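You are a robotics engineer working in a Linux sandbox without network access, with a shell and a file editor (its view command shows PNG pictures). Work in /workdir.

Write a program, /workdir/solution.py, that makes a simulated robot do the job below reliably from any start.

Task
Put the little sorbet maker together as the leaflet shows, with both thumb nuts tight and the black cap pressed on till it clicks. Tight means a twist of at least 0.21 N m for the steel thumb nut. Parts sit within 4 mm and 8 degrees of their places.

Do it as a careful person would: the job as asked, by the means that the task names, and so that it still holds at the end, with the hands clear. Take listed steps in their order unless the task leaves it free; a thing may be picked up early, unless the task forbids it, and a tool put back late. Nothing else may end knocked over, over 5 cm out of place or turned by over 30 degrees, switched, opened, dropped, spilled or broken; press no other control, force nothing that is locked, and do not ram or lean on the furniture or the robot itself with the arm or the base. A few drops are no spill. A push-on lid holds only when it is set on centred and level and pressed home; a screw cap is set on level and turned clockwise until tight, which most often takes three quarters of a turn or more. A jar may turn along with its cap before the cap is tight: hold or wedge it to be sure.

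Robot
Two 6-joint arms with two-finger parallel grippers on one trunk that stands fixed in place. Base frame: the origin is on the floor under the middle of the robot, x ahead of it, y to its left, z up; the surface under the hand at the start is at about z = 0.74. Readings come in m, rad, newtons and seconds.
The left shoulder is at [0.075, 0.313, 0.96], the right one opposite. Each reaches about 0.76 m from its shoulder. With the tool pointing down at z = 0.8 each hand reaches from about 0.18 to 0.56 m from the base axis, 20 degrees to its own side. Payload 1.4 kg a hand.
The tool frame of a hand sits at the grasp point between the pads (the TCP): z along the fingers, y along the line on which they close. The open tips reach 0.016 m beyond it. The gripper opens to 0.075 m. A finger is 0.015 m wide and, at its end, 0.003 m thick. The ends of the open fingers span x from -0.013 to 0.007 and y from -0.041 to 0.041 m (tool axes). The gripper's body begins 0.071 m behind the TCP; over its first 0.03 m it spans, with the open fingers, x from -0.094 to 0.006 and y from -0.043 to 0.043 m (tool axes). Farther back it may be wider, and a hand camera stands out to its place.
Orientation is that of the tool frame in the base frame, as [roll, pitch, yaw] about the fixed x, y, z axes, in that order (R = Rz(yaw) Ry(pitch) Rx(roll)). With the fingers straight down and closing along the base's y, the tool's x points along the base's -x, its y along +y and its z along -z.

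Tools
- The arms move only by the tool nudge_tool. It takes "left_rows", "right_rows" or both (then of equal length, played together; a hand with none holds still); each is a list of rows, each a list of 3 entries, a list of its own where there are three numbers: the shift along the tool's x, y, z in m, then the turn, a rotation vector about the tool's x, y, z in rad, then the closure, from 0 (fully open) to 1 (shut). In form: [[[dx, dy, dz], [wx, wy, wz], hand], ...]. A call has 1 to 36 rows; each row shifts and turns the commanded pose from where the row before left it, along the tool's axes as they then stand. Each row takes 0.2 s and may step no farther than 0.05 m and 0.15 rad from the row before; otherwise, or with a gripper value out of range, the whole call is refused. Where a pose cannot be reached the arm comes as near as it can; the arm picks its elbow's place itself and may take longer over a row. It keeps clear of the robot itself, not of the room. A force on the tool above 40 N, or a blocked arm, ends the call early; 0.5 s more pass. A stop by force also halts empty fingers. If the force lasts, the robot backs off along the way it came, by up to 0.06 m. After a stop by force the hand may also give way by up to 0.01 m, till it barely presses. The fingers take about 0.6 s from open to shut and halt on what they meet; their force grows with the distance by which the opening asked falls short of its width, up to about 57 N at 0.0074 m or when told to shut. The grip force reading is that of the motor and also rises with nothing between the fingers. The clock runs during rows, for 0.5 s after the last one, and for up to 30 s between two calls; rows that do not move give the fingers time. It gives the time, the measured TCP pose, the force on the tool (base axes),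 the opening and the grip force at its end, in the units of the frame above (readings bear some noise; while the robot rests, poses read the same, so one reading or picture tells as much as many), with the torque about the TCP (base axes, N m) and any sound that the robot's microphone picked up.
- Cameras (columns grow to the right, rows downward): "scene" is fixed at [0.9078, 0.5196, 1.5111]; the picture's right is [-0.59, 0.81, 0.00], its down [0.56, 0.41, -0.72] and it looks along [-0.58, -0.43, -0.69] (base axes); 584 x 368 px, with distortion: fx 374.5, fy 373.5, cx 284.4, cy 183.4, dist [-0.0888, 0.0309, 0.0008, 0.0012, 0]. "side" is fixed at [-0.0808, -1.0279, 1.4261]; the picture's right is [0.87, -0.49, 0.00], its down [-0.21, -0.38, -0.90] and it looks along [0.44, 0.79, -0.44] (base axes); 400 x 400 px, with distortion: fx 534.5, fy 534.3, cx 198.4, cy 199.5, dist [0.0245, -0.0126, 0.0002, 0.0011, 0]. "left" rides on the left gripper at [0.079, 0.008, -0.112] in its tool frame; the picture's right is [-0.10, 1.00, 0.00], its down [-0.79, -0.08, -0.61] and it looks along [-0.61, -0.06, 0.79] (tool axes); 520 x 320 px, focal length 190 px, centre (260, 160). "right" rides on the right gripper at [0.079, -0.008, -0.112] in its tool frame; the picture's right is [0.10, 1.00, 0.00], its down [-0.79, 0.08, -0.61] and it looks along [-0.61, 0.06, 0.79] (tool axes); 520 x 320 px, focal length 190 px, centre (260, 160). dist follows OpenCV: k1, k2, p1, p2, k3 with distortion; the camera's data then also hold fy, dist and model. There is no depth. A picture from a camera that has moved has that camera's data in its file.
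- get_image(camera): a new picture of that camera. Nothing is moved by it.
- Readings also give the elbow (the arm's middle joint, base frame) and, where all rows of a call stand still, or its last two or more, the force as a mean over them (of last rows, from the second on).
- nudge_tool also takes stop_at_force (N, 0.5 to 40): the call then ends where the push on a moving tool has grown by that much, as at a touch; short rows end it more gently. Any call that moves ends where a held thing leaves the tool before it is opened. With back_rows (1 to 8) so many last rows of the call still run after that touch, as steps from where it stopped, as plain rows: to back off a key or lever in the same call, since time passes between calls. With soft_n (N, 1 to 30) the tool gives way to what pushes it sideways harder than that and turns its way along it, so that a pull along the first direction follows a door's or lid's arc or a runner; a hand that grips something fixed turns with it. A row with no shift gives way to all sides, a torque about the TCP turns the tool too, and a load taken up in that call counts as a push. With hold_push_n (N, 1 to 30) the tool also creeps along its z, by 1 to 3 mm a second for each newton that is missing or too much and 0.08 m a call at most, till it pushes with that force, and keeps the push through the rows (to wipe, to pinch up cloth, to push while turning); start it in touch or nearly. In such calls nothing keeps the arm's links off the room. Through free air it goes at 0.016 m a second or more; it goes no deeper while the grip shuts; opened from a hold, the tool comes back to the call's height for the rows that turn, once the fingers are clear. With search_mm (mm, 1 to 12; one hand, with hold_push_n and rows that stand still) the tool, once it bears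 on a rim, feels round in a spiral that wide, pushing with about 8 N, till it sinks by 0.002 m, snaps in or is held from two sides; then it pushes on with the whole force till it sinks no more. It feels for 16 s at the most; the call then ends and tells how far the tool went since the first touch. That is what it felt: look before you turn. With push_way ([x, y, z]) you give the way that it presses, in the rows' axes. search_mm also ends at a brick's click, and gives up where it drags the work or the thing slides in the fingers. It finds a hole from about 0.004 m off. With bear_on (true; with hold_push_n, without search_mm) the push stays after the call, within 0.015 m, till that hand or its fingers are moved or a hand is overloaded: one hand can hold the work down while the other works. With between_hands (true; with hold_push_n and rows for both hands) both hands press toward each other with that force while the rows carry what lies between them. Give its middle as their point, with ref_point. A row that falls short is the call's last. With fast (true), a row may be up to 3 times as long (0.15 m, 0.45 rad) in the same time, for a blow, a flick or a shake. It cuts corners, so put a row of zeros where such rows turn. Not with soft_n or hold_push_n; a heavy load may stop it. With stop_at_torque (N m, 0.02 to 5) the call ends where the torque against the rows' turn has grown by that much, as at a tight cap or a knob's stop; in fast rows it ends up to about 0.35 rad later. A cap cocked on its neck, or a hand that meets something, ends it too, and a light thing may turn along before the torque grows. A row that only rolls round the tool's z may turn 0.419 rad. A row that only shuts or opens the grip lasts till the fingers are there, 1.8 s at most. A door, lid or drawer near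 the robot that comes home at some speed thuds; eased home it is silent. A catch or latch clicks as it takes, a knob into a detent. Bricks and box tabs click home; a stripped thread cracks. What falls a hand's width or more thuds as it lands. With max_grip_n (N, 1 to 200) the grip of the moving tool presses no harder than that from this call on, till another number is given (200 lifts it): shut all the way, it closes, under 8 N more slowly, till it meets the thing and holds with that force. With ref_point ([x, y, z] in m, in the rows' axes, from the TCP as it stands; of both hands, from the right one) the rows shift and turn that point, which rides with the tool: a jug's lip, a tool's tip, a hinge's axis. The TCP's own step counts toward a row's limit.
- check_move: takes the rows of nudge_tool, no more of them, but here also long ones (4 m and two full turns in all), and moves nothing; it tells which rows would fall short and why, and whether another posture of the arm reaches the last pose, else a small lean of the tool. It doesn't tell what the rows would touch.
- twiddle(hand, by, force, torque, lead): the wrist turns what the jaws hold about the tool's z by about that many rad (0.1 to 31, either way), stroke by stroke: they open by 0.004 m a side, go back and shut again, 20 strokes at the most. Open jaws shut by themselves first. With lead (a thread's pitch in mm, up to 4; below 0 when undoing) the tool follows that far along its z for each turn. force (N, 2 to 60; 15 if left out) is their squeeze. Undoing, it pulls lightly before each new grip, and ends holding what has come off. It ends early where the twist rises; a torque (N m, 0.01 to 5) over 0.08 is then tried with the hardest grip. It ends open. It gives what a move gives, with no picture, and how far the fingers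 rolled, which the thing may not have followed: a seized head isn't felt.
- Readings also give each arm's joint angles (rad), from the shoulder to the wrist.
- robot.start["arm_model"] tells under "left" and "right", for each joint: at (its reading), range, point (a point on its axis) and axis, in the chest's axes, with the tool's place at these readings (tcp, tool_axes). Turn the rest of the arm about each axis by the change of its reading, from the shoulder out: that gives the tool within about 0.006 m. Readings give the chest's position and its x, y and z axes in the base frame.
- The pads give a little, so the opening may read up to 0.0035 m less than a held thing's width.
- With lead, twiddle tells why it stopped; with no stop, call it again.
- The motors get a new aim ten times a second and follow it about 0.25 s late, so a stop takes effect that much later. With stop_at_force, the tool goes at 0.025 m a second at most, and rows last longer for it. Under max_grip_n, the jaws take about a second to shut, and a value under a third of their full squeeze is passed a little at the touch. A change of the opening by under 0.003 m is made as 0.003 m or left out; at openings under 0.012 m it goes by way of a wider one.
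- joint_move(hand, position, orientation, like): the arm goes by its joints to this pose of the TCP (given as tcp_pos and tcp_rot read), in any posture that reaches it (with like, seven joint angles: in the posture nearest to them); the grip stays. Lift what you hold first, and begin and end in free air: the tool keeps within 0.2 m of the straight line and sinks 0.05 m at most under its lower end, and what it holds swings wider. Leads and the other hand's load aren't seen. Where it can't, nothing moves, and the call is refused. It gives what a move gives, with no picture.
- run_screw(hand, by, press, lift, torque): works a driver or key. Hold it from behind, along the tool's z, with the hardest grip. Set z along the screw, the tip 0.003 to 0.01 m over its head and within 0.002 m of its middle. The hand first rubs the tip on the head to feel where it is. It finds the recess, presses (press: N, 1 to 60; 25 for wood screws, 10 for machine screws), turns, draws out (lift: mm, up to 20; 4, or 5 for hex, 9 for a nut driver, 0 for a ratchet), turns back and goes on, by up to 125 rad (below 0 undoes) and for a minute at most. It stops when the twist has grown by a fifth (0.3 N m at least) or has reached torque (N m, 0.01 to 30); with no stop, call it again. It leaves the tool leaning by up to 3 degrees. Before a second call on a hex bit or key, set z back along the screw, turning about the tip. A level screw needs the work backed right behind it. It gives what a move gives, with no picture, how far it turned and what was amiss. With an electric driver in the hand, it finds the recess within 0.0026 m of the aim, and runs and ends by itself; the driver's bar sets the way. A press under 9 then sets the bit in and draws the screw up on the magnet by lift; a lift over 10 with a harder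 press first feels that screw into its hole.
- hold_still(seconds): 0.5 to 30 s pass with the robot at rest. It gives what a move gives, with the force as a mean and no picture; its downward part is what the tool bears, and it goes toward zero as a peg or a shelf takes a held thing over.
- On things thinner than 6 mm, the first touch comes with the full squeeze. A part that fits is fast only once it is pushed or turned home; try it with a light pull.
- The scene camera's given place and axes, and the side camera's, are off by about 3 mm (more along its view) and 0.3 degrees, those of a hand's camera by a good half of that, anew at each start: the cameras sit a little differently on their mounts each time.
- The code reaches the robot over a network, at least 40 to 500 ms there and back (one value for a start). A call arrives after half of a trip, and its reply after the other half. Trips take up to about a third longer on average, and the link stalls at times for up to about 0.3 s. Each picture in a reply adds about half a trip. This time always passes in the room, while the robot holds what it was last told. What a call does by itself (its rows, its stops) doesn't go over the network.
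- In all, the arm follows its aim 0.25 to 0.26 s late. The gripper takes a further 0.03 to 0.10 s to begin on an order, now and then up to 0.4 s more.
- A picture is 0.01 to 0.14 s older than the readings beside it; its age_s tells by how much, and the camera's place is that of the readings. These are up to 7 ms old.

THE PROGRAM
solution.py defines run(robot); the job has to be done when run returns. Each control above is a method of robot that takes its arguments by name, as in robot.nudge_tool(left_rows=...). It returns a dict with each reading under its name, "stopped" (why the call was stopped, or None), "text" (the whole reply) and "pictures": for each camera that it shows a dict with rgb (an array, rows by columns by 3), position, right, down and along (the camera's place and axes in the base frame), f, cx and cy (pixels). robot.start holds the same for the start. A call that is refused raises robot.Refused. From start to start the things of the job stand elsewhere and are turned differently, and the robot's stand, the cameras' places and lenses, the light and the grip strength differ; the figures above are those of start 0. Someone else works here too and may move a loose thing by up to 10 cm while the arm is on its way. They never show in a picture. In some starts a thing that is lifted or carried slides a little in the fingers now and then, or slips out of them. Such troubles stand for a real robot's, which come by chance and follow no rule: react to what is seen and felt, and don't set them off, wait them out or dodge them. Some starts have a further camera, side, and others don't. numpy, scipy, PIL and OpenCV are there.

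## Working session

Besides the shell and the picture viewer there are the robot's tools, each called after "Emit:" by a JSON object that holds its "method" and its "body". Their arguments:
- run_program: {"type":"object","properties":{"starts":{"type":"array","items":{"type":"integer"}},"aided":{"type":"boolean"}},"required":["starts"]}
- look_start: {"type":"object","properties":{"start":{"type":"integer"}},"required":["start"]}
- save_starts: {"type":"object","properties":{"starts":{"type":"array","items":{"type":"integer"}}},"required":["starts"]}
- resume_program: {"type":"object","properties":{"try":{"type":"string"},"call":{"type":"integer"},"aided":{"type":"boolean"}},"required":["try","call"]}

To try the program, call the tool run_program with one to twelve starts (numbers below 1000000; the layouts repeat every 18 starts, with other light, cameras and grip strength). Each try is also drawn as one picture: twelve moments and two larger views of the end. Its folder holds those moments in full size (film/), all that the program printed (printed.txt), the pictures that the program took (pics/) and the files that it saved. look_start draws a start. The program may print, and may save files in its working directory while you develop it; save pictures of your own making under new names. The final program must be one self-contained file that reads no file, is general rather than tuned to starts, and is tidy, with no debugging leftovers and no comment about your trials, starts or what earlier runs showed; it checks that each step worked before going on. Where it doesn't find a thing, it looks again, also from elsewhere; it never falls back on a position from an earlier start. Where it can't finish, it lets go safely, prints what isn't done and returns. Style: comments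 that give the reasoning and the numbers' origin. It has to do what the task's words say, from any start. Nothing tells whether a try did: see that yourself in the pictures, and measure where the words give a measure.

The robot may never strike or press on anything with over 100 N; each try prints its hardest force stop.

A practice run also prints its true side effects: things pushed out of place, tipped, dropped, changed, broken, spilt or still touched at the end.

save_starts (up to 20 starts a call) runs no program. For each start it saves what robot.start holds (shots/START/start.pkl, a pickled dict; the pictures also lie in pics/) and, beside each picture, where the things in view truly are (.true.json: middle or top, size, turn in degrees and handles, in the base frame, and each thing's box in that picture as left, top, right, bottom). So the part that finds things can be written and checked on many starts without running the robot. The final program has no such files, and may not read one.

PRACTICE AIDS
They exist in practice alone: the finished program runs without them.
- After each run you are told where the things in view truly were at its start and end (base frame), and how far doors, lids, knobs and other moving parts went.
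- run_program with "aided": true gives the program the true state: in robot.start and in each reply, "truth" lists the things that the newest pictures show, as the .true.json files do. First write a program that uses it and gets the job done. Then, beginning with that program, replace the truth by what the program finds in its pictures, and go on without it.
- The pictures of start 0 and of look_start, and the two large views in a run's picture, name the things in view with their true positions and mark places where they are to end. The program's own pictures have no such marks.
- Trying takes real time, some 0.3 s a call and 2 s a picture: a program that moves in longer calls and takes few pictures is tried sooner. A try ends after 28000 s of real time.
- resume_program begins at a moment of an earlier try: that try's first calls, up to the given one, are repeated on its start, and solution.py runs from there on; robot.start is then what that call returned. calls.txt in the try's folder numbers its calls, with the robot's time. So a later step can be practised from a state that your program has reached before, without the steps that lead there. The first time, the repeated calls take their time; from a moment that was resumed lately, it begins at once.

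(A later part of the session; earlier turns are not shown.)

```bash
cd /workdir; cat src/c_arm.py; cat src/h_plan.py
```

```text
# ----------------------------------------------------------------------------
# One arm: its readings, its calibration and the rows that move it.
# ----------------------------------------------------------------------------
# How far a moving joint trails its command, and half the play of its gear
# (rad); both measured by moving single joints to and fro under the camera.
FRICTION_LAG = np.array([5.0, 10.0, 10.0, 8.0, 7.5, 5.0]) * 1e-3
GEAR_PLAY = np.array([2.8, 0.65, 0.3, 0.2, 0.8, 0.8]) * 1e-3
# The joints' springiness (N m/rad), from how far they sag under the parts' weights.
STIFFNESS = np.array([80, 80, 80, 10, 10, 10])
# Half the play that the arm's own weight takes up, and the torque (N m) that it needs for that.
WEIGHT_PLAY = np.array([0, 5.0, 0, 2.0, 1.6, 0]) * 1e-3
PLAY_TORQUE = np.array([1, 0.3, 1, 0.08, 0.08, 1])
# Unknowns of the calibration: joint offsets, sag per N m, the place of the arm's foot and that of the camera
# on its mount. Their expected values and spreads are from fits to some thousand pictures in all postures.
OFFSET, SAG, FOOT, MOUNT = (slice(6 * i, 6 * i + 6) for i in range(4))
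ERROR_MEAN = np.r_[[0, 0, -1, 0, 0, 0], [0, 0.8, 1.05, 4.2, 10.5, 45], [3, 0, -1, 0, -17, 0], [0] * 6] * 1e-3
ERROR_SPREAD = np.r_[[7, 7, 7, 45, 25, 50], [0.001, 0.15, 0.4, 0.5, 1, 10], [11, 3, 3, 3, 6, 3],
                     [1.6, 1.6, 1.6, 2, 2, 6]] * 1e-3
FULL_OPENING = 0.075
EMPTY = 2.5 * MM    # the fingers close farther than this only on nothing; on the can's round wall they read 4 mm


def camera_pose(picture):
    u, _, vt = np.linalg.svd(np.array([picture[axis] for axis in ("right", "down", "along")]).T)
    return make_pose(picture["position"], u @ vt)


def camera_mount(side):
    """The hand camera's pose in the tool frame, as the readings have it."""
    sign = 1 if side == "left" else -1
    R = Rotation.from_euler("xyz", [-37.77, 0, 90 + sign * 5.6], degrees=True).as_matrix()
    return make_pose([0.079, sign * 0.0077, -0.1124], R)


class Arm:
    def __init__(self, robot, side):
        self.robot, self.side = robot, side
        self.errors = ERROR_MEAN.copy()
        self.way = np.zeros(6)      # each joint's last direction of travel, -1 to 1
        self.play = np.zeros(6)     # where each gear stands in its play, -1 to 1
        self.bias = np.zeros(6)     # command less reading, apart from friction
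        self.skew = np.zeros(6)     # the camera's reading less the tool's, which is constant in the base frame
        self.closure, self.load = 0.0, NO_LOAD
        self.held = self.grip = None    # the body in the fingers, and its pose in the tool frame
        self.first_grip = None          # that pose as it was when they closed, or after the body slid in them
        self.sounds = []
        self.read(robot.start)
        self.aim = forward(side, self.q)    # the commanded pose, which no reading tells
        self.goal = self.q.copy()           # the joint angles that the command should give

    def read(self, reply):
        side = self.side
        R = Rotation.from_euler("xyz", reply[side + "_tcp_rot"]).as_matrix()
        self.q = inverse(side, make_pose(reply[side + "_tcp_pos"], R))
        self.opening = reply[side + "_opening"]
        self.force = np.array(reply[side + "_ft_force"])
        self.torque = np.array(reply[side + "_ft_torque"])
        self.sounds.append(str(reply.get("heard")))
        self.reply = reply
        extra = [l for l in reply.get('text', '').split('\n') if l and not l.startswith(('t:', 'left', 'right', 'chest'))]  #dbg
        if reply is not self.robot.start and (extra or reply['stopped']): print('   >>', reply['t'], reply['stopped'], extra, [k for k in reply if not k.startswith(('left', 'right', 'chest', 'stopped', 'text', 't', 'pictures', 'real'))])  #dbg

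    def angles(self, camera):
        """The joint readings that go with a reading of the camera's pose, which is less noisy than the tool's."""
        return inverse(self.side, moved(camera, -self.skew) @ inv(camera_mount(self.side)))

    def true_frames(self, q, play):
        """Joint frames with the calibration's corrections applied."""
        e = self.errors
        torque = gravity_torque(joint_frames(self.side, q))
        frames = joint_frames(self.side, q + e[OFFSET] + e[SAG] * torque - GEAR_PLAY * play
                              + WEIGHT_PLAY * np.tanh(torque / PLAY_TORQUE))
        foot = shift(SHOULDER[self.side])
        return moved(foot, e[FOOT]) @ inv(foot) @ frames

    def mount(self):
        return moved(camera_mount(self.side), self.errors[MOUNT])

    @property
    def frames(self):
        return self.true_frames(self.q, self.play)

    @property
    def pose(self):
        """Where the TCP truly is."""
        return self.frames[6]

    @property
    def target(self):
        """Where the TCP was last sent."""
        return self.true_frames(self.goal, self.play)[6]

    def solve(self, T, play=0.0):
        """The joint readings at which the TCP truly is at T; NaN out of reach."""
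        q = inverse(self.side, T)
        for _ in range(3):
            q = inverse(self.side, forward(self.side, q) @ inv(self.true_frames(q, play)[..., 6, :, :]) @ T)
        return q

    def reach(self, T):
        """As solve, for poses that the arm has to reach."""
        q = self.solve(T, self.play)
        if not joint_room(q).min() > 0:
            raise Trouble(f"the {self.side} arm cannot reach where it has to go")
        return q

    def within_reach(self, poses, play):
        """The joint path through those of the poses that the arm reaches."""
        path = self.solve(poses, play)
        if (joint_room(path) > 0).sum() < len(path) / 2:
            raise Trouble(f"the {self.side} arm cannot reach where it has to go")
        return path[joint_room(path) > 0]

    def command(self, q, push=0.0):
        """The pose to ask for, so that the joints come to rest at q and push with this force at the load's centre."""
        frames = self.true_frames(q, 0.0)
        # The robot makes up for the weight of its links, but not for what the hand holds.
        torque = (push - self.load[3] * GRAVITY) @ jacobian(frames, apply(frames[6], self.load[:3]))[:3]
        return forward(self.side, np.clip(q + self.bias + FRICTION_LAG * self.way + torque / STIFFNESS, Q_MIN, Q_MAX))

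    def rows(self, path, push=0.0):
        """Rows that lead the joints through path."""
        rows = []
        for q, pushing in zip(path, np.broadcast_to(push, (len(path), 3))):
            change = q - self.goal
            self.way = np.clip(self.way + change / 0.003, -1, 1)
            self.play = np.clip(self.play + change / GEAR_PLAY, -1, 1)
            self.goal = q
            for aim in line(self.aim, self.command(q, pushing), 0.048, 0.145):
                # The robot rounds the rows; rounded here already, they add up to a known pose.
                step = difference(inv(self.aim) @ aim, np.eye(4))
                step = np.r_[step[:3].round(4), step[3:].round(3)]
                rows.append([step[:3].tolist(), step[3:].tolist(), float(self.closure)])
                self.aim = self.aim @ moved(np.eye(4), step)
        return rows

    def finger_rows(self, opening):
        """A row that only moves the fingers; it lasts till they are there."""
        self.closure = float(np.clip(1 - opening / FULL_OPENING, 0, 1))
        return [[[0.0] * 3, [0.0] * 3, self.closure]]

    def play_rows(self, rows, **options):
        """Returns why the rows were stopped early, if they were."""
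        for first in range(0, len(rows), 36):
            self.read(self.robot.nudge_tool(**{self.side + "_rows": rows[first:first + 36]}, **options))
            if stopped := self.reply["stopped"]:
                self.relax()
                return stopped
        # Friction and light touches keep a joint off its goal by some hundredths of a radian at most.
        if np.abs(self.goal - self.q).max() > 0.15:
            self.relax()
            return "held back"
        return "emptied" if self.held and self.opening < EMPTY else None

    def follow(self, path, push=0.0, **options):
        """Play a joint path, 0.2 s a point."""
        return self.play_rows(self.rows(path, push), **options)

    def run(self, path, push=0.0):
        """Play a joint path on which nothing should stop the arm."""
        if stopped := self.follow(path, push):
            raise Trouble(f"the {self.side} arm was {stopped}")

    def relax(self):
        """Command the hand to where it is; after a stop the robot has changed the command in a way of its own."""
        self.freeze()
        self.aim = self.command(self.goal)
        self.resync()

    def learn(self):
        """In free air, take a little of what the joints still miss into the next commands; most of it is chance."""
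        self.bias += 0.1 * np.clip(self.goal - self.q, -0.015, 0.015)

    def resync(self):
        """Make sure of the commanded pose: unlike the rows, joint_move takes it as a whole."""
        angles = Rotation.from_matrix(self.aim[:3, :3]).as_euler("xyz")
        with contextlib.suppress(self.robot.Refused):
            self.read(self.robot.joint_move(hand=self.side, position=self.aim[:3, 3].tolist(),
                                            orientation=angles.tolist(), like=self.reply[self.side + "_joint angles"]))

    def glide(self, corners, pace=0.13):
        """Straight joint moves from corner to corner, each begun and ended gently."""
        path = [self.goal]
        for q in corners:
            n = int(np.ceil(np.abs(q - path[-1]).max() / pace)) + 3
            speeds = np.minimum(np.minimum(np.arange(n) + 0.7, np.arange(n)[::-1] + 0.3) / 2.5, 1)
            path += list(path[-1] + np.outer(np.cumsum(speeds) / speeds.sum(), q - path[-1]))
        return self.follow(path[1:])

    def freeze(self):
        """Command the joints to where they are, so that friction holds those that are not moved next."""
        self.goal, self.way = self.q.copy(), np.zeros(6)

    def straight(self, T, step=0.008):
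        """The joint path on which the TCP goes straight from its target to T."""
        return self.reach(line(self.target, T, step, 6 * step))

    def withdraw(self, way):
        """Shift the hand by way, or as far along it as the arm reaches."""
        path = self.solve(line(self.target, shift(way) @ self.target, 0.008), self.play)
        self.run(list(itertools.takewhile(lambda q: joint_room(q) > 0.01, path)))

# ----------------------------------------------------------------------------
# Keeping clear of things. The arm is a set of balls: rows of x, y, z, radius.
# ----------------------------------------------------------------------------
FAR = 0.04          # clearance beyond this is not told apart
# The trunk's beam, its mast and the two arms' feet, as check_move shows them, with 8 mm to spare.
TRUNK = Shape("trunk").slab((-300, 158), (-545, 545), (0, 860)).slab((-200, -10), (-85, 85), (0, 2000))
for _y in (-300, 300):
    TRUNK.slab((0, 116), (_y - 56, _y + 56), (800, 1008))
WRIST_MOTOR = np.outer([0.035, 0.064], EZ)     # the motor of the wrist's yaw stands out along its axis
OTHER_ARM_GAP = 0.04    # the robot stops an arm that comes this near the other


def hand_balls(opening):
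    """The fingers as points, then the gripper's body, its motor and the camera on its rod (tool frame)."""
    balls = []
    for z in np.r_[16, 11, 6, 0, -7:-70:-10.3] * MM:
        x0, x1, thick = (np.interp(-z, -FINGER[:, 0], FINGER[:, k]) for k in (1, 2, 3))
        # Far from the tips an error in the hand's lean tells more, so they get some room.
        balls += [[x, side * (opening / 2 + y), z, max(-0.06 * z, 0)] for side in (1, -1) for y in (0, thick)
                  for x in np.linspace(x0, x1, 2 + int((x1 - x0) / 0.016))]
    balls += [[x, y, -0.087, 0.023] for x in np.linspace(-0.078, -0.006, 4) for y in (-0.028, 0, 0.028)]
    balls += [[-0.044, 0, z, 0.038] for z in (-0.115, -0.14, -0.166)]
    balls += [[x, 0, -0.125, 0.014] for x in (0, 0.02, 0.04, 0.06)] + [[0.084, 0, -0.12, 0.026]]
    return np.array(balls)


def link_centres(frames, first, count):
    """Points along the link that starts at a joint."""
    share = np.linspace(0, 1, count)[:, None]
    return frames[..., first, None, :3, 3] * (1 - share) + frames[..., first + 1, None, :3, 3] * share


def arm_balls(frames, hand):
    """Centres and radii of the hand's balls and then of the wrist's, the forearm's and the upper arm's."""
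    links = [apply(frames[..., 4, :, :], WRIST_MOTOR), link_centres(frames, 3, 3), link_centres(frames, 2, 8),
             link_centres(frames, 1, 8)]
    return np.concatenate([apply(frames[..., 6, :, :], hand[:, :3])] + links, -2), np.r_[hand[:, 3], [0.042] * 21]


def gap_to(bodies, centres, radii, table=True):
    """The least gap between balls (..., n, 3) and bodies or the table."""
    gaps = np.minimum(centres[..., 2] - TABLE * table - radii, FAR)
    reach = np.broadcast_to(radii, gaps.shape)
    for body in bodies:
        back = inv(body.pose)
        own = (centres.reshape(-1, 3) @ back[:3, :3].T + back[:3, 3]).reshape(centres.shape)
        near = np.maximum(body.shape.low - own, own - body.shape.high).max(-1) < reach + FAR
        if near.any():
            gaps[near] = np.minimum(gaps[near], body.shape.distance(own[near]) - reach[near])
    return gaps.min(-1)


class Room:
    """The space that one arm has, among some bodies and the other arm in some postures."""

    def __init__(self, arm, bodies, opening, carried=None, other=None):
        self.arm, self.bodies = arm, bodies
        self.hand = hand_balls(opening)
        if carried is not None:
            self.hand = np.vstack([np.c_[carried, np.zeros(len(carried))], self.hand])
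        self.other = other

    def gap(self, q):
        """Clearance (m) of each posture in q; below zero where it collides."""
        q = np.atleast_2d(q)
        if len(q) == 0:
            return np.zeros(0)
        centres, radii = arm_balls(self.arm.true_frames(q, 0.0), self.hand)
        gaps = gap_to(self.bodies, centres[:, :-8], (radii + 0.005 * (radii > 0.01))[:-8])
        # The robot judges its own body by its readings.
        frames = joint_frames(self.arm.side, q)
        centres = arm_balls(frames, self.hand)[0]
        gaps = np.minimum(gaps, gap_to([Body(TRUNK, np.eye(4))], centres[:, :-8], radii[:-8]) + 0.008)
        # Only the hand's outlying parts can meet the own arm.
        tips = np.linalg.norm(self.hand[:, :3] - [-0.044, 0, -0.166], axis=1) > 0.11
        some = np.flatnonzero(tips)[::-3]
        own = norm(centres[:, some, None] - centres[:, None, -16:]) - radii[some, None] - radii[-16:]
        gaps = np.minimum(gaps, own.min((1, 2)))
        if self.other is not None:
            some = np.flatnonzero((radii > 0.01) | (np.arange(len(radii)) % 8 == 0))
            low, high = centres.min((0, 1)) - 0.15, centres.max((0, 1)) + 0.15
            for centre, radius in zip(*self.other):
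                if np.all((centre > low) & (centre < high)):
                    apart = (norm(centres[:, some] - centre) - radii[some]).min(1) - radius
                    gaps = np.minimum(gaps, apart - OTHER_ARM_GAP + 0.005)
        return gaps

    def route(self, start, goal, rng, wanted=0.018):
        """Joint corners of a clear way, by two random trees grown toward each other."""
        ends = np.array([start, goal])
        end_gaps = self.gap(ends)

        def clear(a, b):
            # Near a tight start or goal the way may be as tight as they are.
            path = np.linspace(a, b, 2 + int(np.abs(b - a).max() / 0.025))
            needed = (end_gaps - 0.002 + 0.03 * np.abs(path[:, None] - ends).max(2)).min(1)
            return np.all(self.gap(path) >= np.minimum(needed, wanted))

        if clear(start, goal):
            return [goal]
        trees = [[[start]], [[goal]]]   # each node is kept as the way that leads to it
        for attempt in range(1500):
            mine, theirs = trees[attempt % 2], trees[1 - attempt % 2]
            sample_q = np.clip(start + rng.random() * (goal - start) + rng.normal(0, 0.45, 6), Q_MIN + 0.1, Q_MAX - 0.1)
            way = min(mine, key=lambda w: norm(w[-1] - sample_q))
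            q = way[-1] + (sample_q - way[-1]) * min(1, rng.uniform(0.15, 0.7) / norm(sample_q - way[-1]))
            if not clear(way[-1], q):
                continue
            mine.append(way + [q])
            rest = min(theirs, key=lambda w: norm(w[-1] - q))
            if clear(q, rest[-1]):
                corners = mine[-1] + rest[::-1] if attempt % 2 == 0 else rest + mine[-1][::-1]
                short = [0]
                while short[-1] < len(corners) - 1:
                    short.append(next(k for k in range(len(corners) - 1, short[-1], -1)
                                      if k == short[-1] + 1 or clear(corners[short[-1]], corners[k])))
                return [corners[k] for k in short[1:]]
        raise Trouble("no clear way was found")
```

```bash
cd /workdir; cat devlib.py rec.py drop.py build.sh L; cat tmp/s2.py tmp/s3.py tmp/r2.py
```

```text
from dev import *
import types,os
def arms_of(st):
    rb=types.SimpleNamespace(start=st); return {h:Arm(rb,h) for h in('left','right')}
def load9(path):
    st,log=pickle.load(open(path,'rb')); A=arms_of(st); V=[]
    for l in log:
        a=A[l['h']]
        if 'cmd' in l:
            a.read(l['r']); a.play=np.sign(l['cmd'][0]-np.array(l['r'][l['h']+'_joint angles'])[[0,1,3,4,5,6]])*([-1,1,1,1,1,-1] if l['h']=='left' else [1,1,1,1,-1,1])
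        else: a.play=l['play']; a.opening=l['opening']
        v=View(a,l['pic']); v.tag=l.get('tag',''); v.l=l; V.append(v)
    return st,A,V
def calibrated(path,redo=False):
    st,A,V=load9(path); c=path.replace('log.pkl','cal.pkl')
    if redo or not os.path.exists(c):
        t=time.time();n=calibrate(list(A.values()),V,[find_features(v) for v in V]); print(path,time.time()-t,n)
        pickle.dump(([a.errors for a in A.values()],[v.rest for v in V]),open(c,'wb'))
    e,r=pickle.load(open(c,'rb'))
    for a,x in zip(A.values(),e): a.errors=x
    for v,x in zip(V,r): v.rest=x; v.place(x)
    return st,A,V
def truth(st):
    tr={}
    for t in st['truth']: tr.setdefault(t['name'],[]).append(t)
    return tr
def overlay(view,bodies,scale=4,box=None,others=(),draw=True,pad=10,size=None):
    im=view.rgb[...,::-1]; P=[visible_edges(view,b,[o for o in (*bodies,*others) if o is not b])[1] for b in bodies]
    if box is None:
        a=np.vstack(P) if sum(map(len,P)) else np.array([[0,0],[519,319]]); lo=np.maximum(a.min(0)-pad,0).astype(int); hi=np.minimum(a.max(0)+pad,[520,320]).astype(int)
    else: lo,hi=np.array(box[:2]),np.array(box[2:])
    if size: scale=size/max(hi-lo)
    im=cv2.resize(im[lo[1]:hi[1],lo[0]:hi[0]],None,fx=scale,fy=scale,interpolation=cv2.INTER_CUBIC)
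    if draw:
        for p,c in zip(P,[(255,0,255),(255,255,0),(0,255,255),(0,0,255)]*5):
            for u in (p-lo+0.5)*scale-0.5: cv2.circle(im,tuple(np.round(u*4).astype(int)),3,c,-1,cv2.LINE_AA,2)
    return cv2.rotate(im,cv2.ROTATE_180)
def montage(ims,cols,path='tmp/a.png'):
    H=max(i.shape[0] for i in ims);W=max(i.shape[1] for i in ims)
    ims=[cv2.copyMakeBorder(i,0,H-i.shape[0],0,W-i.shape[1],0) for i in ims]
    while len(ims)%cols: ims.append(np.zeros_like(ims[0]))
    cv2.imwrite(path,np.vstack([np.hstack(ims[i:i+cols]) for i in range(0,len(ims),cols)]))
def crop(view,c,r,size=400):
    u,d=view.project(np.array(c)); k=r/d*view.f
    M=np.array([[-2*k/size,0,u[0]+k],[0,-2*k/size,u[1]+k]])
    return cv2.warpAffine(view.rgb[...,::-1],M,(size,size),flags=cv2.INTER_CUBIC|cv2.WARP_INVERSE_MAP)
def dimfit(views,maker,params,pose,free=None,reaches=(4,3,2,2,1.5,1.5,1,1,0.8,0.8,0.8),spread=None,others=(),sig=3.0,verbose=True):
    """fit pose + dimensions; maker(**params)->Shape"""
    params=dict(params); free=list(params) if free is None else free; p0=dict(params); n=len(free)
    spread=np.r_[[0.01]*3,[0.01,0.01,0.1]] if spread is None else np.array(spread)
    stiff=np.r_[spread,[sig]*n,np.tile(VIEW_SPREAD,len(views))]**-2.0
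    rests=np.zeros((len(views),6)); pose0=pose
    for reach in reaches:
        S=maker(**params); H=np.diag(stiff); g=stiff*np.r_[difference(pose,pose0),[params[k]-p0[k] for k in free],rests.ravel()]
        Sd=[]
        for k in free:
            for d in (1e-3,-1e-3):
                s=maker(**{**params,k:params[k]+d})
                if len(s.points)==len(S.points): break
            Sd.append((s,d))
        fo=to=0
        for k,v in enumerate(views):
            v.place(v.rest+rests[k]); b=Body(S,pose)
            pts,px,nr,w=visible_edges(v,b,others)
            if len(pts)==0: continue
            eye=apply(inv(pose),v.camera[:3,3]); allp=S.edges_from(eye)[0]
            from scipy.spatial import cKDTree
            idx=cKDTree(apply(pose,allp)).query(pts)[1]
            off,s=edge_offsets(v,px,nr,reach); fo+=w@(s*np.exp(-.5*(off/.7)**2)); to+=w.sum()
            w=w*s/(1+(off/reach)**2)**2/(0.5*reach)**2
            bp=(nr[:,None]@v.by_point(pts))[:,0]
            J=np.zeros((len(pts),len(stiff))); J[:,:3]=bp; J[:,3:6]=np.cross(pts-pose[:3,3],bp)
            for j,(sd,d) in enumerate(Sd):
                q=sd.edges_from(eye)[0]
                if len(q)==len(allp): J[:,6+j]=(((q-allp)[idx]/d@pose[:3,:3].T)*bp).sum(1)
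            J[:,6+n+6*k:6+n+6*k+6]=np.c_[-bp,-np.cross(pts-v.camera[:3,3],bp)]
            H+=J.T*w@J; g-=J.T@(w*off)
        C=np.linalg.inv(H); st=-C@g; pose=moved(pose,st[:6])
        for j,k in enumerate(free): params[k]+=st[6+j]
        rests+=st[6+n:].reshape(-1,6)
    for k,v in enumerate(views): v.place(v.rest+rests[k])
    sd=np.sqrt(np.diag(C))
    if verbose: print('pos',pose[:3,3],'yaw %.1f tilt %.1f score %.2f'%(heading(pose)/DEG,tilt(pose)/DEG,fo/to),' '.join('%s=%.2f(%.2f)'%(k,params[k],sd[6+j]) for j,k in enumerate(free)))
    return Body(maker(**params),pose),params
def ortho(V,z,x0,x1,y0,y1,step=0.001,n=None):
    X,Y=np.meshgrid(np.arange(x1,x0,-step),np.arange(y1,y0,-step),indexing='ij'); P=np.dstack([X,Y,0*X+z]); S=[]
    for v in V:
        px,d=v.project(P); ok=(sample(v.clear,px)>.99)&(d>0.05)&(d<0.55)
        if ok.mean()>0.05: S.append(np.where(ok[...,None],sample(v.rgb,px).astype(np.float32),np.nan))
    import warnings; warnings.simplefilter('ignore')
    return np.nan_to_num(np.nanmedian(S,0)).astype(np.uint8)[...,::-1].copy()
def layout(s):
    out={}
    for f in glob.glob(f'/workdir/shots/{s}/pics/*.true.json'):
        j=json.load(open(f)); j=j if isinstance(j,list) else j.get('things',j)
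        for t in j:
            l=out.setdefault(t['name'],[])
            if not any(np.allclose(t['centre'],u['centre']) for u in l): l.append(t)
    return out
NAMES={'little sorbet pail':PAIL,'little cream can':CAN,'little dasher':DASHER,'can lid':LID,'iron bridge':BRIDGE,'little crank':CRANK,'steel thumb nut':NUT,'shaft cap':CAP}
def middle(S): return (S.points.min(0)+S.points.max(0))/2 if S is not CAP else np.array([0,0,.01])
def sub(path,*pairs):
    s=open(path).read()
    for a,b in pairs:
        assert s.count(a)==1,(path,s.count(a),a); s=s.replace(a,b)
    open(path,'w').write(s)
def survey_of(run,stage='cal'):
    """Scene + calibrated survey views of a recorded run"""
    st,log=pickle.load(open(f'/workdir/runs/{run}/log.pkl','rb')); meta=pickle.load(open(f'/workdir/runs/{run}/views.pkl','rb'))
    S=Scene(types.SimpleNamespace(start=st)); A={a.side:a for a in S.arms}; V=[]; tr={}
    pics=[(r,log[i-1][2]) for i,(n,k,r) in enumerate(log) if n=='get_image']
    for (side,play,op),(r,before) in zip(meta,pics):
        a=A[side]; a.read(before); a.play,a.opening=play,op; V.append(View(a,r['pictures'][side]))
        for t in r.get('truth',[]):
            l=tr.setdefault(t['name'],[])
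            if not any(np.allclose(t['centre'],u['centre'],atol=.003) for u in l): l.append(t)
    c=f'/workdir/runs/{run}/{stage}.pkl'
    if stage=='cal' and not os.path.exists(c):
        S.tracks=calibrate(S.arms,V[:24]); save_stage(run,stage,S,V)
    e,r,S.tracks,things=pickle.load(open(c,'rb'))
    for a in S.arms: a.skew=np.mean([v.skew for v in V if v.arm is a],0)
    for v in V: v.q=v.arm.angles(v.reading)
    for a,x in zip(S.arms,e): a.errors=x.copy(); a.q=a.goal=PARK*MIRROR[a.side]; a.aim=forward(a.side,a.q)
    for v,x in zip(V,r): v.rest=x; v.place(x)
    S.things=[]; S.hazards=[]
    for n,P,sc in things: b=Body(SHAPES[n],P); b.score=sc; S.things.append(b)
    return S,V,tr
SHAPES={s.name:s for s in [BENCH,*NAMES.values()]}
def save_stage(run,stage,S,V):
    pickle.dump(([a.errors for a in S.arms],[v.rest for v in V],S.tracks,[(b.shape.name,b.pose,b.score) for b in S.things if b.shape.name!='unseen']),open(f'/workdir/runs/{run}/{stage}.pkl','wb'))
RUNS={int(p.split('start')[1]):os.path.basename(p) for p in glob.glob('/workdir/runs/01[123]_start*')}
RUNS=dict(sorted(RUNS.items()))
def tname(S): return [k for k in NAMES if NAMES[k] is S][0]
def miss(b,tr):
    d=[apply(b.pose,middle(b.shape))-t['centre'] for t in tr.get(tname(b.shape),[])]
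    return min(d,key=norm) if d else np.ones(3)
def pmap(f,xs):
    import multiprocessing as mp
    cv2.setNumThreads(1)
    with mp.Pool(2) as p: return p.map(f,list(xs),1)
def _dev_unpickle(path,robot=None):
    SH={s.name:s for s in (BENCH,PAIL,CAN,DASHER,LID,BRIDGE,NUT,CRANK,CAP,UNSEEN.shape)}
    class U(pickle.Unpickler):
        def persistent_load(s,p): return robot if p[0]=='robot' else SH[p[1]] if p[0]=='shape' else STEPS[p[1]] if p[0]=='step' else globals()[p[1]]
    return U(open(path,'rb')).load()
def revive(v):
    v.clear=np.uint8(v.clear>0)*np.uint8(255)
    smooth = cv2.GaussianBlur(v.rgb.astype(np.float32), (0, 0), 0.6)
    v.colour = cv2.cvtColor(smooth, cv2.COLOR_RGB2YCrCb) * np.float32([1, 1.5, 1.5])
    r, g, b = np.moveaxis(smooth, 2, 0)
    v.tints = np.uint8(255*np.clip(np.dstack([14 * (g - r) / (r + g + 20) - 0.7, 8 * (r - 2.2 * g) / (r + g + b + 20) - 0.25, 2.5 - smooth.max(2) / 35]), 0, 1))
    v.field = cv2.GaussianBlur(edge_field(v.colour, v.faint) * (v.clear>0)[..., None], (0, 0), 0.8)
def _stream(path,cls=pickle.Unpickler):
    f=open(path,'rb')
    while True:
        try: yield cls(f).load()
        except EOFError: return
class _U(pickle.Unpickler):
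    def persistent_load(s,p): return None if p[0]=='robot' else {**SHAPES,'unseen':UNSEEN.shape}[p[1]] if p[0]=='shape' else globals()[p[1]]
def shots_of(run,which=None):
    out={}
    for k,s in enumerate(_stream(f'/workdir/runs/{run}/shots.pks',_U)):
        if which is None or (which(s) if callable(which) else k in which):
            for v in s[0]:
                v.rgb=cv2.imdecode(v.rgb,1); v.clear=np.pad(v.free_mask(3)[2:-2,2:-2],2); revive(v)
                for b in v.blockers: b.shape.middle,b.shape.size=(b.shape.low+b.shape.high)/2,norm(b.shape.high-b.shape.low)
            out[k]=s
    return out
def log_of(run):
    L=list(_stream(f'/workdir/runs/{run}/log.pks')); return L[0],L[1:]
def state_of(run,tag,st=None):
    return _dev_unpickle(f'/workdir/runs/{run}/state_{tag}.pkl',types.SimpleNamespace(start=st))
def views_of(J,log,lo,hi):
    """rebuild the Views of calls lo..hi (1-based) with the calibration of the checkpoint J"""
    A={a.side:a for a in J.arms}; V=[]; before=None
    for i,(n,k,r) in enumerate(log[:hi],1):
        if n!='get_image': before=r if isinstance(r,dict) else before
        elif i>=lo and k['camera'] in A:
            for a in A.values(): a.read({**before,'text':'','stopped':None})
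            a=A[k['camera']]; a.play=np.zeros(6); v=View(a,r['pictures'][a.side]); v.blockers=[arm_as_body(J.other(a))]; v.call=i; v.truth=r.get('truth'); V.append(v)
    return V


import pickle as _pk, time as _tm, traceback as _tb, os as _os, builtins as _bi
_LOG=[]; _SHOTS=[]
def print(*a,**k):
    if not _LOG: _LOG.append(open('log.txt','w',buffering=1))
    _bi.print(*a,**k,file=_LOG[0])
_PARTS={'little sorbet pail':'pail','little cream can':'can','little dasher':'dasher','can lid':'lid','iron bridge':'bridge','little crank':'crank','steel thumb nut':'nut','shaft cap':'cap'}
class Recorder:
    def __init__(s, robot): s._r=robot; s.start=robot.start; s.Refused=robot.Refused; s.n=0; s.known=set(); s.f=open('log.pks','wb'); _pk.dump(robot.start,s.f)
    def __getattr__(s, name):
        def call(**kw):
            try: r=getattr(s._r,name)(**kw)
            except s.Refused as e: print('REFUSED',name,e); raise
            s.n+=1; _pk.dump((name,kw,r),s.f); s.f.flush()
            if name=='get_image':
                for t in r.get('truth',[]):
                    key=(t['name'],tuple(t['centre']),t['yaw'],t['tilt'])
                    if t['name'] in _PARTS and key not in s.known:
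                        s.known.add(key); print('      T',s.n,_PARTS[t['name']],t['centre'],t['yaw'],t['tilt'],t['foot_top_z'])
            return r
        return call
_SH={s.name:s for s in (BENCH,PAIL,CAN,DASHER,LID,BRIDGE,NUT,CRANK,CAP,UNSEEN.shape)}
_CL={c.__name__:c for c in (Arm,Body,View,Move,Shape,Job,Fitting,Strokes)}
class _P(_pk.Pickler):
    def persistent_id(s,o):
        if isinstance(o,Recorder): return ('robot',)
        if isinstance(o,Shape) and _SH.get(o.name) is o: return ('shape',o.name)
        if isinstance(o,Step): return ('step',STEPS.index(o))
        if isinstance(o,type) and _CL.get(o.__name__) is o: return ('class',o.__name__)
def _load(path,robot=None):
    class U(_pk.Unpickler):
        def persistent_load(s,p): return robot if p[0]=='robot' else _SH[p[1]] if p[0]=='shape' else STEPS[p[1]] if p[0]=='step' else _CL[p[1]]
    return U(open(path,'rb')).load()
def _light(v):
    v=copy.copy(v); v.field=v.tints=v.colour=None; return v
def record(views,bodies,others,cameras=None):
    if not _SHOTS: _SHOTS.append(open('shots.pks','wb')); _SHOTS.append(0)
    views=[_light(v) for v in views[-4:]]
    for v in views:
        v.arm=copy.copy(v.arm); v.arm.reply=v.arm.held=None; v.rgb=cv2.imencode('.png',v.rgb)[1]; v.clear=cv2.imencode('.png',v.clear)[1]
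    _P(_SHOTS[0]).dump((views,bodies,others,cameras)); _SHOTS[0].flush(); _SHOTS[1]+=1
    _LOG[0].write('[%d]'%(_SHOTS[1]-1))
def checkpoint(job,tag,*more):
    job.calls=job.robot.n; job.more=more; keep=job.last_view; job.last_view={a:_light(v) for a,v in keep.items()}
    _P(open(f'state_{tag}.pkl','wb')).dump(job); job.last_view=keep
    print('== checkpoint',tag,'call',job.robot.n,'t',max(a.reply['t'] for a in job.arms),'real %.0f'%(_tm.time()-_T0))
def restore(robot,path):
    job=_load(path,robot); robot.n=job.calls
    return job
def final(job):
    import resource
    for c in ('scene','side'):
        try: job.robot.get_image(camera=c)
        except Exception: pass
    s='== end t %s calls %d real %.0f cpu %.0f rss %d'%(max(a.reply['t'] for a in job.arms),job.robot.n,_tm.time()-_T0,_tm.process_time(),resource.getrusage(resource.RUSAGE_SELF).ru_maxrss/1024)
    print(s); _bi.print(s)
    for l in open('log.txt'):
        if 'Trouble' in l or 'Stopped' in l or 'Error' in l: _bi.print(l.strip()[:150])
_T0=_tm.time()

_SAB={90:(15,dict(nut=['high'],cap=['high'])),91:(25,dict(crank=['high'],lid=['high'])),92:(40,dict(dasher=['low'],nut=['high','high'])),
      93:(-20,dict(can=['low'],cap=['high'],bridge=['high'])),94:(0,dict(dasher=['high'],nut=['high'])),95:(10,dict(cap=['high','high'],crank=['low'])),
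      96:(-12,dict(nut=['low','high'],lid=['low'])),104:(-30,dict(crank=['high'],nut=['high'],cap=['low']))}
_PAILS={0: [0.402, -0.028], 1: [0.484, -0.027], 2: [0.486, 0.09], 3: [0.415, -0.084], 4: [0.398, 0.059], 5: [0.398, -0.053], 6: [0.447, -0.12], 7: [0.461, 0.059], 8: [0.353, 0.059], 9: [0.322, -0.036], 10: [0.406, -0.141], 11: [0.468, 0.008], 12: [0.479, 0.015], 13: [0.511, -0.005], 14: [0.421, 0.014], 15: [0.478, 0.012], 16: [0.418, -0.176], 17: [0.452, 0.017]}
_off,_drops=0,{}
_run=run
def run(robot):
    global _off,_drops
    c=[t for t in robot.start["truth"] if t["name"]=="little sorbet pail"][0]["centre"]
    L=min(_PAILS,key=lambda s:np.hypot(_PAILS[s][0]-c[0],_PAILS[s][1]-c[1]))
    _off,_drops={k%18:v for k,v in _SAB.items()}.get(L,(0,{})); print("layout",L,_off,_drops)
    STEPS[1].seats=STEPS[1].seats@spin(2,_off*DEG)
    _run(robot)
_take,_do=Job.take,Job.do
def take(self,move,step):
    _take(self,move,step); arm=move.arm
    if _drops.get(step.shape.name):
        how=_drops[step.shape.name].pop(0); print('SABOTAGE',how)
        if how=='high': self.go(arm,[*self.overhead(arm,arm.goal),arm.goal][0])
        arm.held,held=None,arm.held
        arm.play_rows(arm.finger_rows(arm.opening+.012)+arm.finger_rows(arm.opening+.012)*2+arm.finger_rows(0)); arm.held=held
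        raise Trouble('sabotage')
def do(self,step):
    _do(self,step)
    if step.shape is LID:
        d=self.part(DASHER); d.expected=d.expected@spin(2,-_off*DEG); d.pose=d.base.pose@d.expected
Job.take,Job.do=take,do
#!/bin/bash
# build.sh mains... : solution.py = src/*.py + mains
cat src/*.py "$@" > solution.py; python3 -m py_compile solution.py
#!/bin/bash
# L run from-pattern [count] : compact log
awk -v pat="$2" '$0~pat{p=1} p' runs/$1/log.txt | sed -e 's/; the commanded pose is now the measured one//' -e 's/^\[[0-9]*\]//' -e 's/\.0\([],]\)/\1/g' -e 's/, / /g' -e "s/\['stopped.*//" | grep -v -e "^ *sighted" -e "^ *measured" -e reconsider -e " T " | cut -c1-${W:-150} | head -${3:-100}
import sys; sys.path.insert(0,'/workdir')
from devlib import *
def case(run,tag,lo,hi=None):
    st,log=log_of(run); J=state_of(run,tag); V=views_of(J,log,lo,hi or len(log))
    return J,V
if __name__=='__main__':
  for run,tag,lo,c in (('023_start54','4nut',279,[0.288-.008,0.424+.002,0.753]),('023_start67','3bridge',246,[0.381-.004,0.193+.002,0.753])):
    J,V=case(run,tag,lo); others=[b for b in J.things if b.shape is not NUT]
    for v in V: register(v,others)
    c=np.array(c); t=time.time()
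    poses=[shift(c)@spin(2,y*DEG)@spin(1,90*DEG)@spin(2,r*DEG)@shift(-NUT.middle) for y in range(0,360,15) for r in (0,30)]
    W=best_views(V,Body(NUT,poses[0]),others,7)
    P,s=search(W,NUT,poses,grid([.005]*3,MM),others); print('search',s,time.time()-t)
    b=refine(V,NUT,P,others); print(b.score,merit(V,b,others),apply(b.pose,NUT.middle),tilt(b.pose)/DEG,b.pose[2,:3],apply(b.pose,NUT.hull)[:,2].min())
    for v in W: 
        bb=Body(NUT,b.pose); edge_equations([v],[bb],others,1); print('   ',v.call,round(bb.score,2),round(bb.seen),v.rest[:3]*1e3)
    plan=Plan(V,*AREA)
    for poses in likely_poses(NUT):
        t=time.time(); pl=plan.scan(NUT,poses,others,40); d=[norm(apply(p,NUT.middle)-c) for p in pl]; k=np.argmin(d); print('rank',k,d[k],difference(pl[k],b.pose),time.time()-t)
import sys; sys.path.insert(0,'/workdir')
from devlib import *
def survey2(run):
    st,log=log_of(run); J=state_of(run,'survey',st)
    A={a.side:a for a in J.arms}; V=[]; before=None; tr={}
    for i,(n,k,r) in enumerate(log[:60],1):
        if n!='get_image': before=r if isinstance(r,dict) else before; continue
        if len(V)==24: break
        a=A[k['camera']]; a.read({**before,'text':'','stopped':None})
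        prev=V[-1].q if V and V[-1].arm is a else PARK*MIRROR[a.side]
        a.play=np.clip((SURVEY[len(V)%12]*MIRROR[a.side]-prev)/GEAR_PLAY,-1,1); V.append(View(a,r['pictures'][a.side]))
        for t in r.get('truth',[]):
            l=tr.setdefault(t['name'],[])
            if not any(np.allclose(t['centre'],u['centre'],atol=.003) for u in l): l.append(t)
    return J,V,tr
def one(name):
    S,V,tr=survey_of(name,'lev') if name<'015' else survey2(name); W=V[:24]
    if name>'015':
        for v in W: register(v,S.things[:7])
    S.things=S.things[:7]; plan=Plan(W,*AREA); off=miss(S.things[1],tr)*[1,1,0]; out=''
    for shape in (CAP,NUT,NUT,NUT,CAP):
        t=time.time(); b=find(plan,shape,S.things); e=norm(miss(b,tr)-off)*1e3
        out+=' | %s %.2f %s t%d %ds'%(shape.name,b.score,'ok' if e<6 else 'XX'+str(b.position[:2].round(2)),tilt(b.pose)/DEG,time.time()-t)
        if e<6: S.things.append(b)
    print(name,out,flush=True)
if __name__=='__main__':
    names=sys.argv[1:] or list(RUNS.values())+[os.path.basename(p) for p in sorted(glob.glob('runs/02[23]_*'))]
    pmap(one,names)
import sys; sys.path.insert(0,'/workdir')
from devlib import *
# r2.py run:shot[:radius mm] ... -> tmp/a.png (plain | overlay) centred on the first body
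ims=[]
for a in sys.argv[1:]:
    p=a.split(':'); run,k=p[0],int(p[1]); run=run if '_' in run else glob.glob(f'runs/*_start{run}')[-1][5:] if 0 else run
    views,bodies,others,cams=shots_of(run,[k])[k]
    for i,v in enumerate(views):
        if cams: v.camera=cams[i]
        b=bodies[0]; r=(float(p[2])*MM if len(p)>2 else max(norm(b.shape.high-b.shape.low)*.7,.03)); u,d=v.project(apply(b.pose,b.shape.middle)); kk=min(r/d*v.f,160)
        S=300; M=np.array([[-2*kk/S,0,u[0]+kk],[0,-2*kk/S,u[1]+kk]]); im=cv2.warpAffine(v.rgb[...,::-1],M,(S,S),flags=cv2.INTER_CUBIC|cv2.WARP_INVERSE_MAP); o=im.copy()
        for bb,c in zip(bodies,[(255,0,255)]+[(255,255,0),(0,255,255),(0,0,255)]*5):
            for q in visible_edges(v,bb,[x for x in (*bodies,*others) if x is not bb])[1]:
                cv2.circle(o,tuple(np.round((u+kk-q)*S/(2*kk)*4).astype(int)),4,c,-1,cv2.LINE_AA,2)
        cv2.putText(im,'%s %d %.2f'%(run[-2:],k,b.score),(3,14),0,.45,(0,255,255)); ims+=[im,o]
montage(ims,6)
```

```bash
cd /workdir; grep -n -e Trouble -e checkpoint -e SABOT -e ">>" runs/025_start104/log.txt | cut -c1-200 | head -60
```

```text
21:== checkpoint survey call 54 t 103.4 real 253
60:== checkpoint 0can call 81 t 172.7 real 351
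89:== checkpoint 1dasher call 109 t 233.4 real 445
150:== checkpoint 2lid call 147 t 297.6 real 569
210:== checkpoint 3bridge call 192 t 381.1 real 744
219:Trouble: the fingers closed to 0 mm on the nut t 402.6
220:Trouble: the left arm did not get where it was sent (None) t 417.6
231:SABOTAGE high
232:   >> 487.7 None ['heard: thud'] ['heard']
233:Trouble: sabotage t 487.7
324:== checkpoint 4nut call 330 t 805.2 real 1443
433:== checkpoint 5nut call 425 t 1087.5 real 2061
444:SABOTAGE high
445:   >> 1113.1 None ['heard: thud'] ['heard']
446:Trouble: sabotage t 1113.1
522:Trouble: the left arm was held back t 1210.1
604:== checkpoint 6crank call 510 t 1263.3 real 2420
614:SABOTAGE low
615:Trouble: sabotage t 1291.4
872:Trouble: the cap does not go in t 1503.2
1113:[168]Trouble: the pail is not where it was t 1665.9
1120:[172]Trouble: the cap is not where it was t 1721.6
1359:Trouble: the cap does not go in t 2273.9
1591:Trouble: the cap does not go in t 2420.5
1824:Trouble: the cap does not go in t 2616.1
2064:Trouble: the cap does not go in t 2803.2
2315:Trouble: the cap does not go in t 2977.8
2534:Trouble: the cap does not go in t 3141.9
2749:Trouble: the cap does not go in t 3299.1
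2972:Trouble: the cap does not go in t 3473.6
3220:Trouble: the cap does not go in t 3640.8
3445:Trouble: the cap does not go in t 3809.9
```

```bash
cd /workdir; for r in 025_start90 025_start91 025_start95 025_start96; do echo $r; grep -n -e Trouble -e checkpoint -e SABOT -e ">>" runs/$r/log.txt | cut -c1-170 | head -40; done
```

```text
025_start90
21:== checkpoint survey call 54 t 104.4 real 281
63:== checkpoint 0can call 82 t 176.0 real 373
91:== checkpoint 1dasher call 107 t 228.2 real 467
144:== checkpoint 2lid call 150 t 312.3 real 629
191:== checkpoint 3bridge call 182 t 366.9 real 748
200:SABOTAGE high
201:   >> 392.8 None ['heard: thud'] ['heard']
202:Trouble: sabotage t 392.8
299:== checkpoint 4nut call 299 t 734.5 real 1413
409:== checkpoint 5nut call 397 t 1042.0 real 2088
475:== checkpoint 6crank call 436 t 1122.8 real 2264
485:SABOTAGE high
486:   >> 1153.8 None ['heard: thud'] ['heard']
487:Trouble: sabotage t 1153.8
565:   >> 1340.6 None ['heard: snap'] ['heard']
571:== checkpoint 7cap call 534 t 1351.0 real 2626
025_start91
21:== checkpoint survey call 54 t 115.5 real 283
59:== checkpoint 0can call 82 t 194.9 real 397
88:== checkpoint 1dasher call 108 t 255.4 real 495
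98:SABOTAGE high
99:   >> 287.7 None ['heard: thud'] ['heard']
100:Trouble: sabotage t 287.7
159:== checkpoint 2lid call 179 t 415.4 real 758
167:   >> 438.9 stopped in row 6 (left hand): the held thing left the tool; the commanded pose is now the measured one ['stopped in row 6 (left hand): the held thing left
168:Trouble: the left arm was stopped in row 6 (left hand): the held thing left the tool; the commanded pose is now the measured one t 439.8
229:== checkpoint 3bridge call 244 t 566.6 real 1001
320:== checkpoint 4nut call 323 t 854.3 real 1566
329:   >> 873.1 stopped in row 7 (left hand): the held thing left the tool; the commanded pose is now the measured one ['stopped in row 7 (left hand): the held thing left
330:Trouble: the left arm was stopped in row 7 (left hand): the held thing left the tool; the commanded pose is now the measured one t 874.1
482:== checkpoint 5nut call 503 t 1357.1 real 2617
494:SABOTAGE high
495:   >> 1387.2 None ['heard: thud'] ['heard']
496:Trouble: sabotage t 1387.2
592:== checkpoint 6crank call 562 t 1502.9 real 2859
685:   >> 1670.2 stopped in row 4 (right hand): the arm was blocked (hand on something outside); the commanded pose is now the measured one ['stops so far: 1', 'stopped i
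686:   >> 1671.1 None ['stops so far: 1'] ['stops so far']
687:Trouble: the right arm was stopped in row 4 (right hand): the arm was blocked (hand on something outside); the commanded pose is now the measured one t 1671.1
688:   >> 1672.0 None ['stops so far: 1'] ['stops so far']
689:   >> 1673.3 None ['stops so far: 1'] ['stops so far']
690:   >> 1674.9 None ['stops so far: 1'] ['stops so far']
692:   >> 1678.8 None ['stops so far: 1'] ['stops so far']
697:[124]   >> 1681.6 None ['stops so far: 1'] ['stops so far']
698:   >> 1682.5 None ['stops so far: 1'] ['stops so far']
701:[126]   >> 1685.4 None ['stops so far: 1'] ['stops so far']
703:   >> 1688.5 None ['stops so far: 1'] ['stops so far']
705:   >> 1691.9 None ['stops so far: 1'] ['stops so far']
707:   >> 1693.4 None ['stops so far: 1'] ['stops so far']
708:   >> 1694.5 None ['stops so far: 1'] ['stops so far']
710:   >> 1696.1 None ['stops so far: 1'] ['stops so far']
712:   >> 1697.7 None ['stops so far: 1'] ['stops so far']
714:   >> 1699.2 None ['stops so far: 1'] ['stops so far']
716:   >> 1700.8 None ['stops so far: 1'] ['stops so far']
718:   >> 1702.4 None ['stops so far: 1'] ['stops so far']
720:   >> 1703.9 None ['stops so far: 1'] ['stops so far']
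722:   >> 1705.5 None ['heard: snap', 'stops so far: 1'] ['heard', 'stops so far']
724:   >> 1707.4 None ['stops so far: 1'] ['stops so far']
025_start95
21:== checkpoint survey call 54 t 105.3 real 280
64:== checkpoint 0can call 89 t 190.9 real 401
92:== checkpoint 1dasher call 116 t 248.7 real 496
147:== checkpoint 2lid call 161 t 342.1 real 674
206:== checkpoint 3bridge call 205 t 422.7 real 841
302:== checkpoint 4nut call 295 t 716.2 real 1388
400:== checkpoint 5nut call 377 t 977.6 real 1931
411:SABOTAGE low
412:Trouble: sabotage t 999.2
483:== checkpoint 6crank call 441 t 1124.8 real 2181
492:SABOTAGE high
493:   >> 1155.7 None ['heard: thud'] ['heard']
494:Trouble: sabotage t 1155.7
505:SABOTAGE high
506:   >> 1232.6 None ['heard: thud'] ['heard']
507:Trouble: sabotage t 1232.6
582:   >> 1432.8 None ['heard: snap'] ['heard']
603:== checkpoint 7cap call 574 t 1467.3 real 2719
025_start96
21:== checkpoint survey call 54 t 107.7 real 302
63:== checkpoint 0can call 89 t 195.0 real 420
91:== checkpoint 1dasher call 115 t 253.1 real 523
101:SABOTAGE low
102:Trouble: sabotage t 278.6
150:== checkpoint 2lid call 175 t 381.5 real 735
204:== checkpoint 3bridge call 214 t 467.5 real 946
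214:SABOTAGE low
215:Trouble: sabotage t 502.0
226:SABOTAGE high
227:   >> 584.5 None ['heard: thud'] ['heard']
228:Trouble: sabotage t 584.5
331:== checkpoint 4nut call 360 t 924.8 real 1739
445:== checkpoint 5nut call 457 t 1224.0 real 2430
543:== checkpoint 6crank call 512 t 1356.8 real 2682
618:   >> 1477.7 None ['heard: snap'] ['heard']
625:== checkpoint 7cap call 574 t 1486.4 real 2949
```

```bash
cd /workdir; sed -n 1,21p runs/025_start104/log.txt | cut -c1-160; sed -n 210,236p runs/025_start104/log.txt | cut -c1-200
```

```text
layout 14 -30 {'crank': ['high'], 'nut': ['high'], 'cap': ['low']}
      T 6 pail [0.421, 0.014, 0.838] -91.0 0 [0.74, 0.937]
      T 6 can [0.406, -0.219, 0.807] -101.0 0 [0.74, 0.875]
      T 6 dasher [0.308, -0.326, 0.838] 173.0 0 [0.74, 0.936]
      T 6 lid [0.244, -0.104, 0.753] 38.0 0 [0.74, 0.767]
      T 6 bridge [0.419, 0.267, 0.762] -79.0 25 [0.748, 0.776]
      T 6 crank [0.287, 0.406, 0.769] -116.0 9 [0.73, 0.809]
      T 6 nut [0.37, 0.423, 0.749] -148.0 0 [0.74, 0.758]
      T 6 nut [0.261, 0.048, 0.749] -13.0 0 [0.74, 0.758]
      T 6 cap [0.269, 0.239, 0.75] -131.0 0 [0.74, 0.76]
bench [0.4635 0.284  0.7403] 1 0 0.66
pail [0.4206 0.0202 0.7395] 89 0 0.64
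can [ 0.4084 -0.2128  0.74  ] -1 0 0.6
lid [ 0.2458 -0.0989  0.7404] 0 0 0.79
dasher [ 0.3114 -0.3208  0.74  ] 173 0 0.68
bridge [0.4149 0.2735 0.7555] 101 26 0.84
crank [0.3003 0.4461 0.7412] -116 9 0.67
cap [0.2678 0.2438 0.7402] 0 0 0.84
nut [0.3674 0.4297 0.7394] 3 0 0.72
nut [0.2615 0.0532 0.7404] 19 0 0.72
== checkpoint survey call 54 t 103.4 real 253
== checkpoint 3bridge call 192 t 381.1 real 744
nut left 2.0 width 28.9 pitch 12 12 sweep 0 t 381.1
  sighted nut [2.5, -0.3, -0.1, -0.1, 0.1, -12.5] 0.71 41
[45]  sighted pail [1.0, -1.0, 0.7, 0.6, -0.0, -1.5] 0.69 205
[46]  sighted nut [-0.6, -1.1, -0.4, 0.0, -0.1, -10.9] 0.78 69
[47]  sighted nut [-0.0, 0.0, -0.2, -0.1, -0.0, -2.9] 0.77 110
[48]   arrive [-1.1, 0.2, 1.7, -1.0, 4.6, -2.4] [-0.0, -5.5, -0.6, 8.6, -4.5, 2.3] [-0.1, -1.0, -0.8, -0.1, -1.1, -0.1]
  at pick [1.0, -0.3, -21.7] [-0.4, 1.3, 20.3, 1.0, 0.6, 2.0]
  closed [3.1, 1.5, 19.6, -2.8, -0.2, 2.1] 0.0 28.9
Trouble: the fingers closed to 0 mm on the nut t 402.6
Trouble: the left arm did not get where it was sent (None) t 417.6
  locate nut 0.02 [-0.8, 0.2, 0.9, 1.8, -7.2, 8.0] 0 0.8753185832834655
[49]nut left 1.9 width 28.9 pitch 12 12 sweep 0 t 455.4
  sighted nut [1.5, 1.3, -0.1, -0.1, 0.1, -2.7] 0.7 41
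[50]  sighted pail [-0.2, 0.8, 0.6, -0.5, -0.4, -2.4] 0.7 195
[51]  sighted nut [0.2, -0.9, -0.5, 0.1, -0.0, -5.3] 0.78 70
[52]  sighted nut [-0.2, -0.1, -0.4, -0.0, 0.0, -0.3] 0.77 110
[53]   arrive [0.6, 1.3, 0.2, 2.1, 3.0, -1.9] [4.7, 0.1, -1.3, 6.2, -1.5, 6.8] [0.9, -0.2, 0.0, -1.1, -0.5, 1.4]
  at pick [-0.4, -2.2, 0.8] [0.9, 1.7, -0.5, 4.0, 0.1, 1.7]
  closed [-1.9, -0.1, -0.0, -0.9, -5.9, 0.2] 0.0243 57.2
  lifted [1.5, 1.3, -1.8, 5.8, -0.9, -1.7] 0.0243 [1.7, -2.0, -3.9]
SABOTAGE high
   >> 487.7 None ['heard: thud'] ['heard']
Trouble: sabotage t 487.7
      T 243 nut [0.263, 0.046, 0.749] -13.0 0 [0.74, 0.758]
  locate nut 0.02 [1.0, -0.4, -234.3, 0.1, -2.5, 13.9] 0 0.7487144680125106
[54]nut left 2.1 width 28.9 pitch 0 0 sweep 0 t 537.3
```

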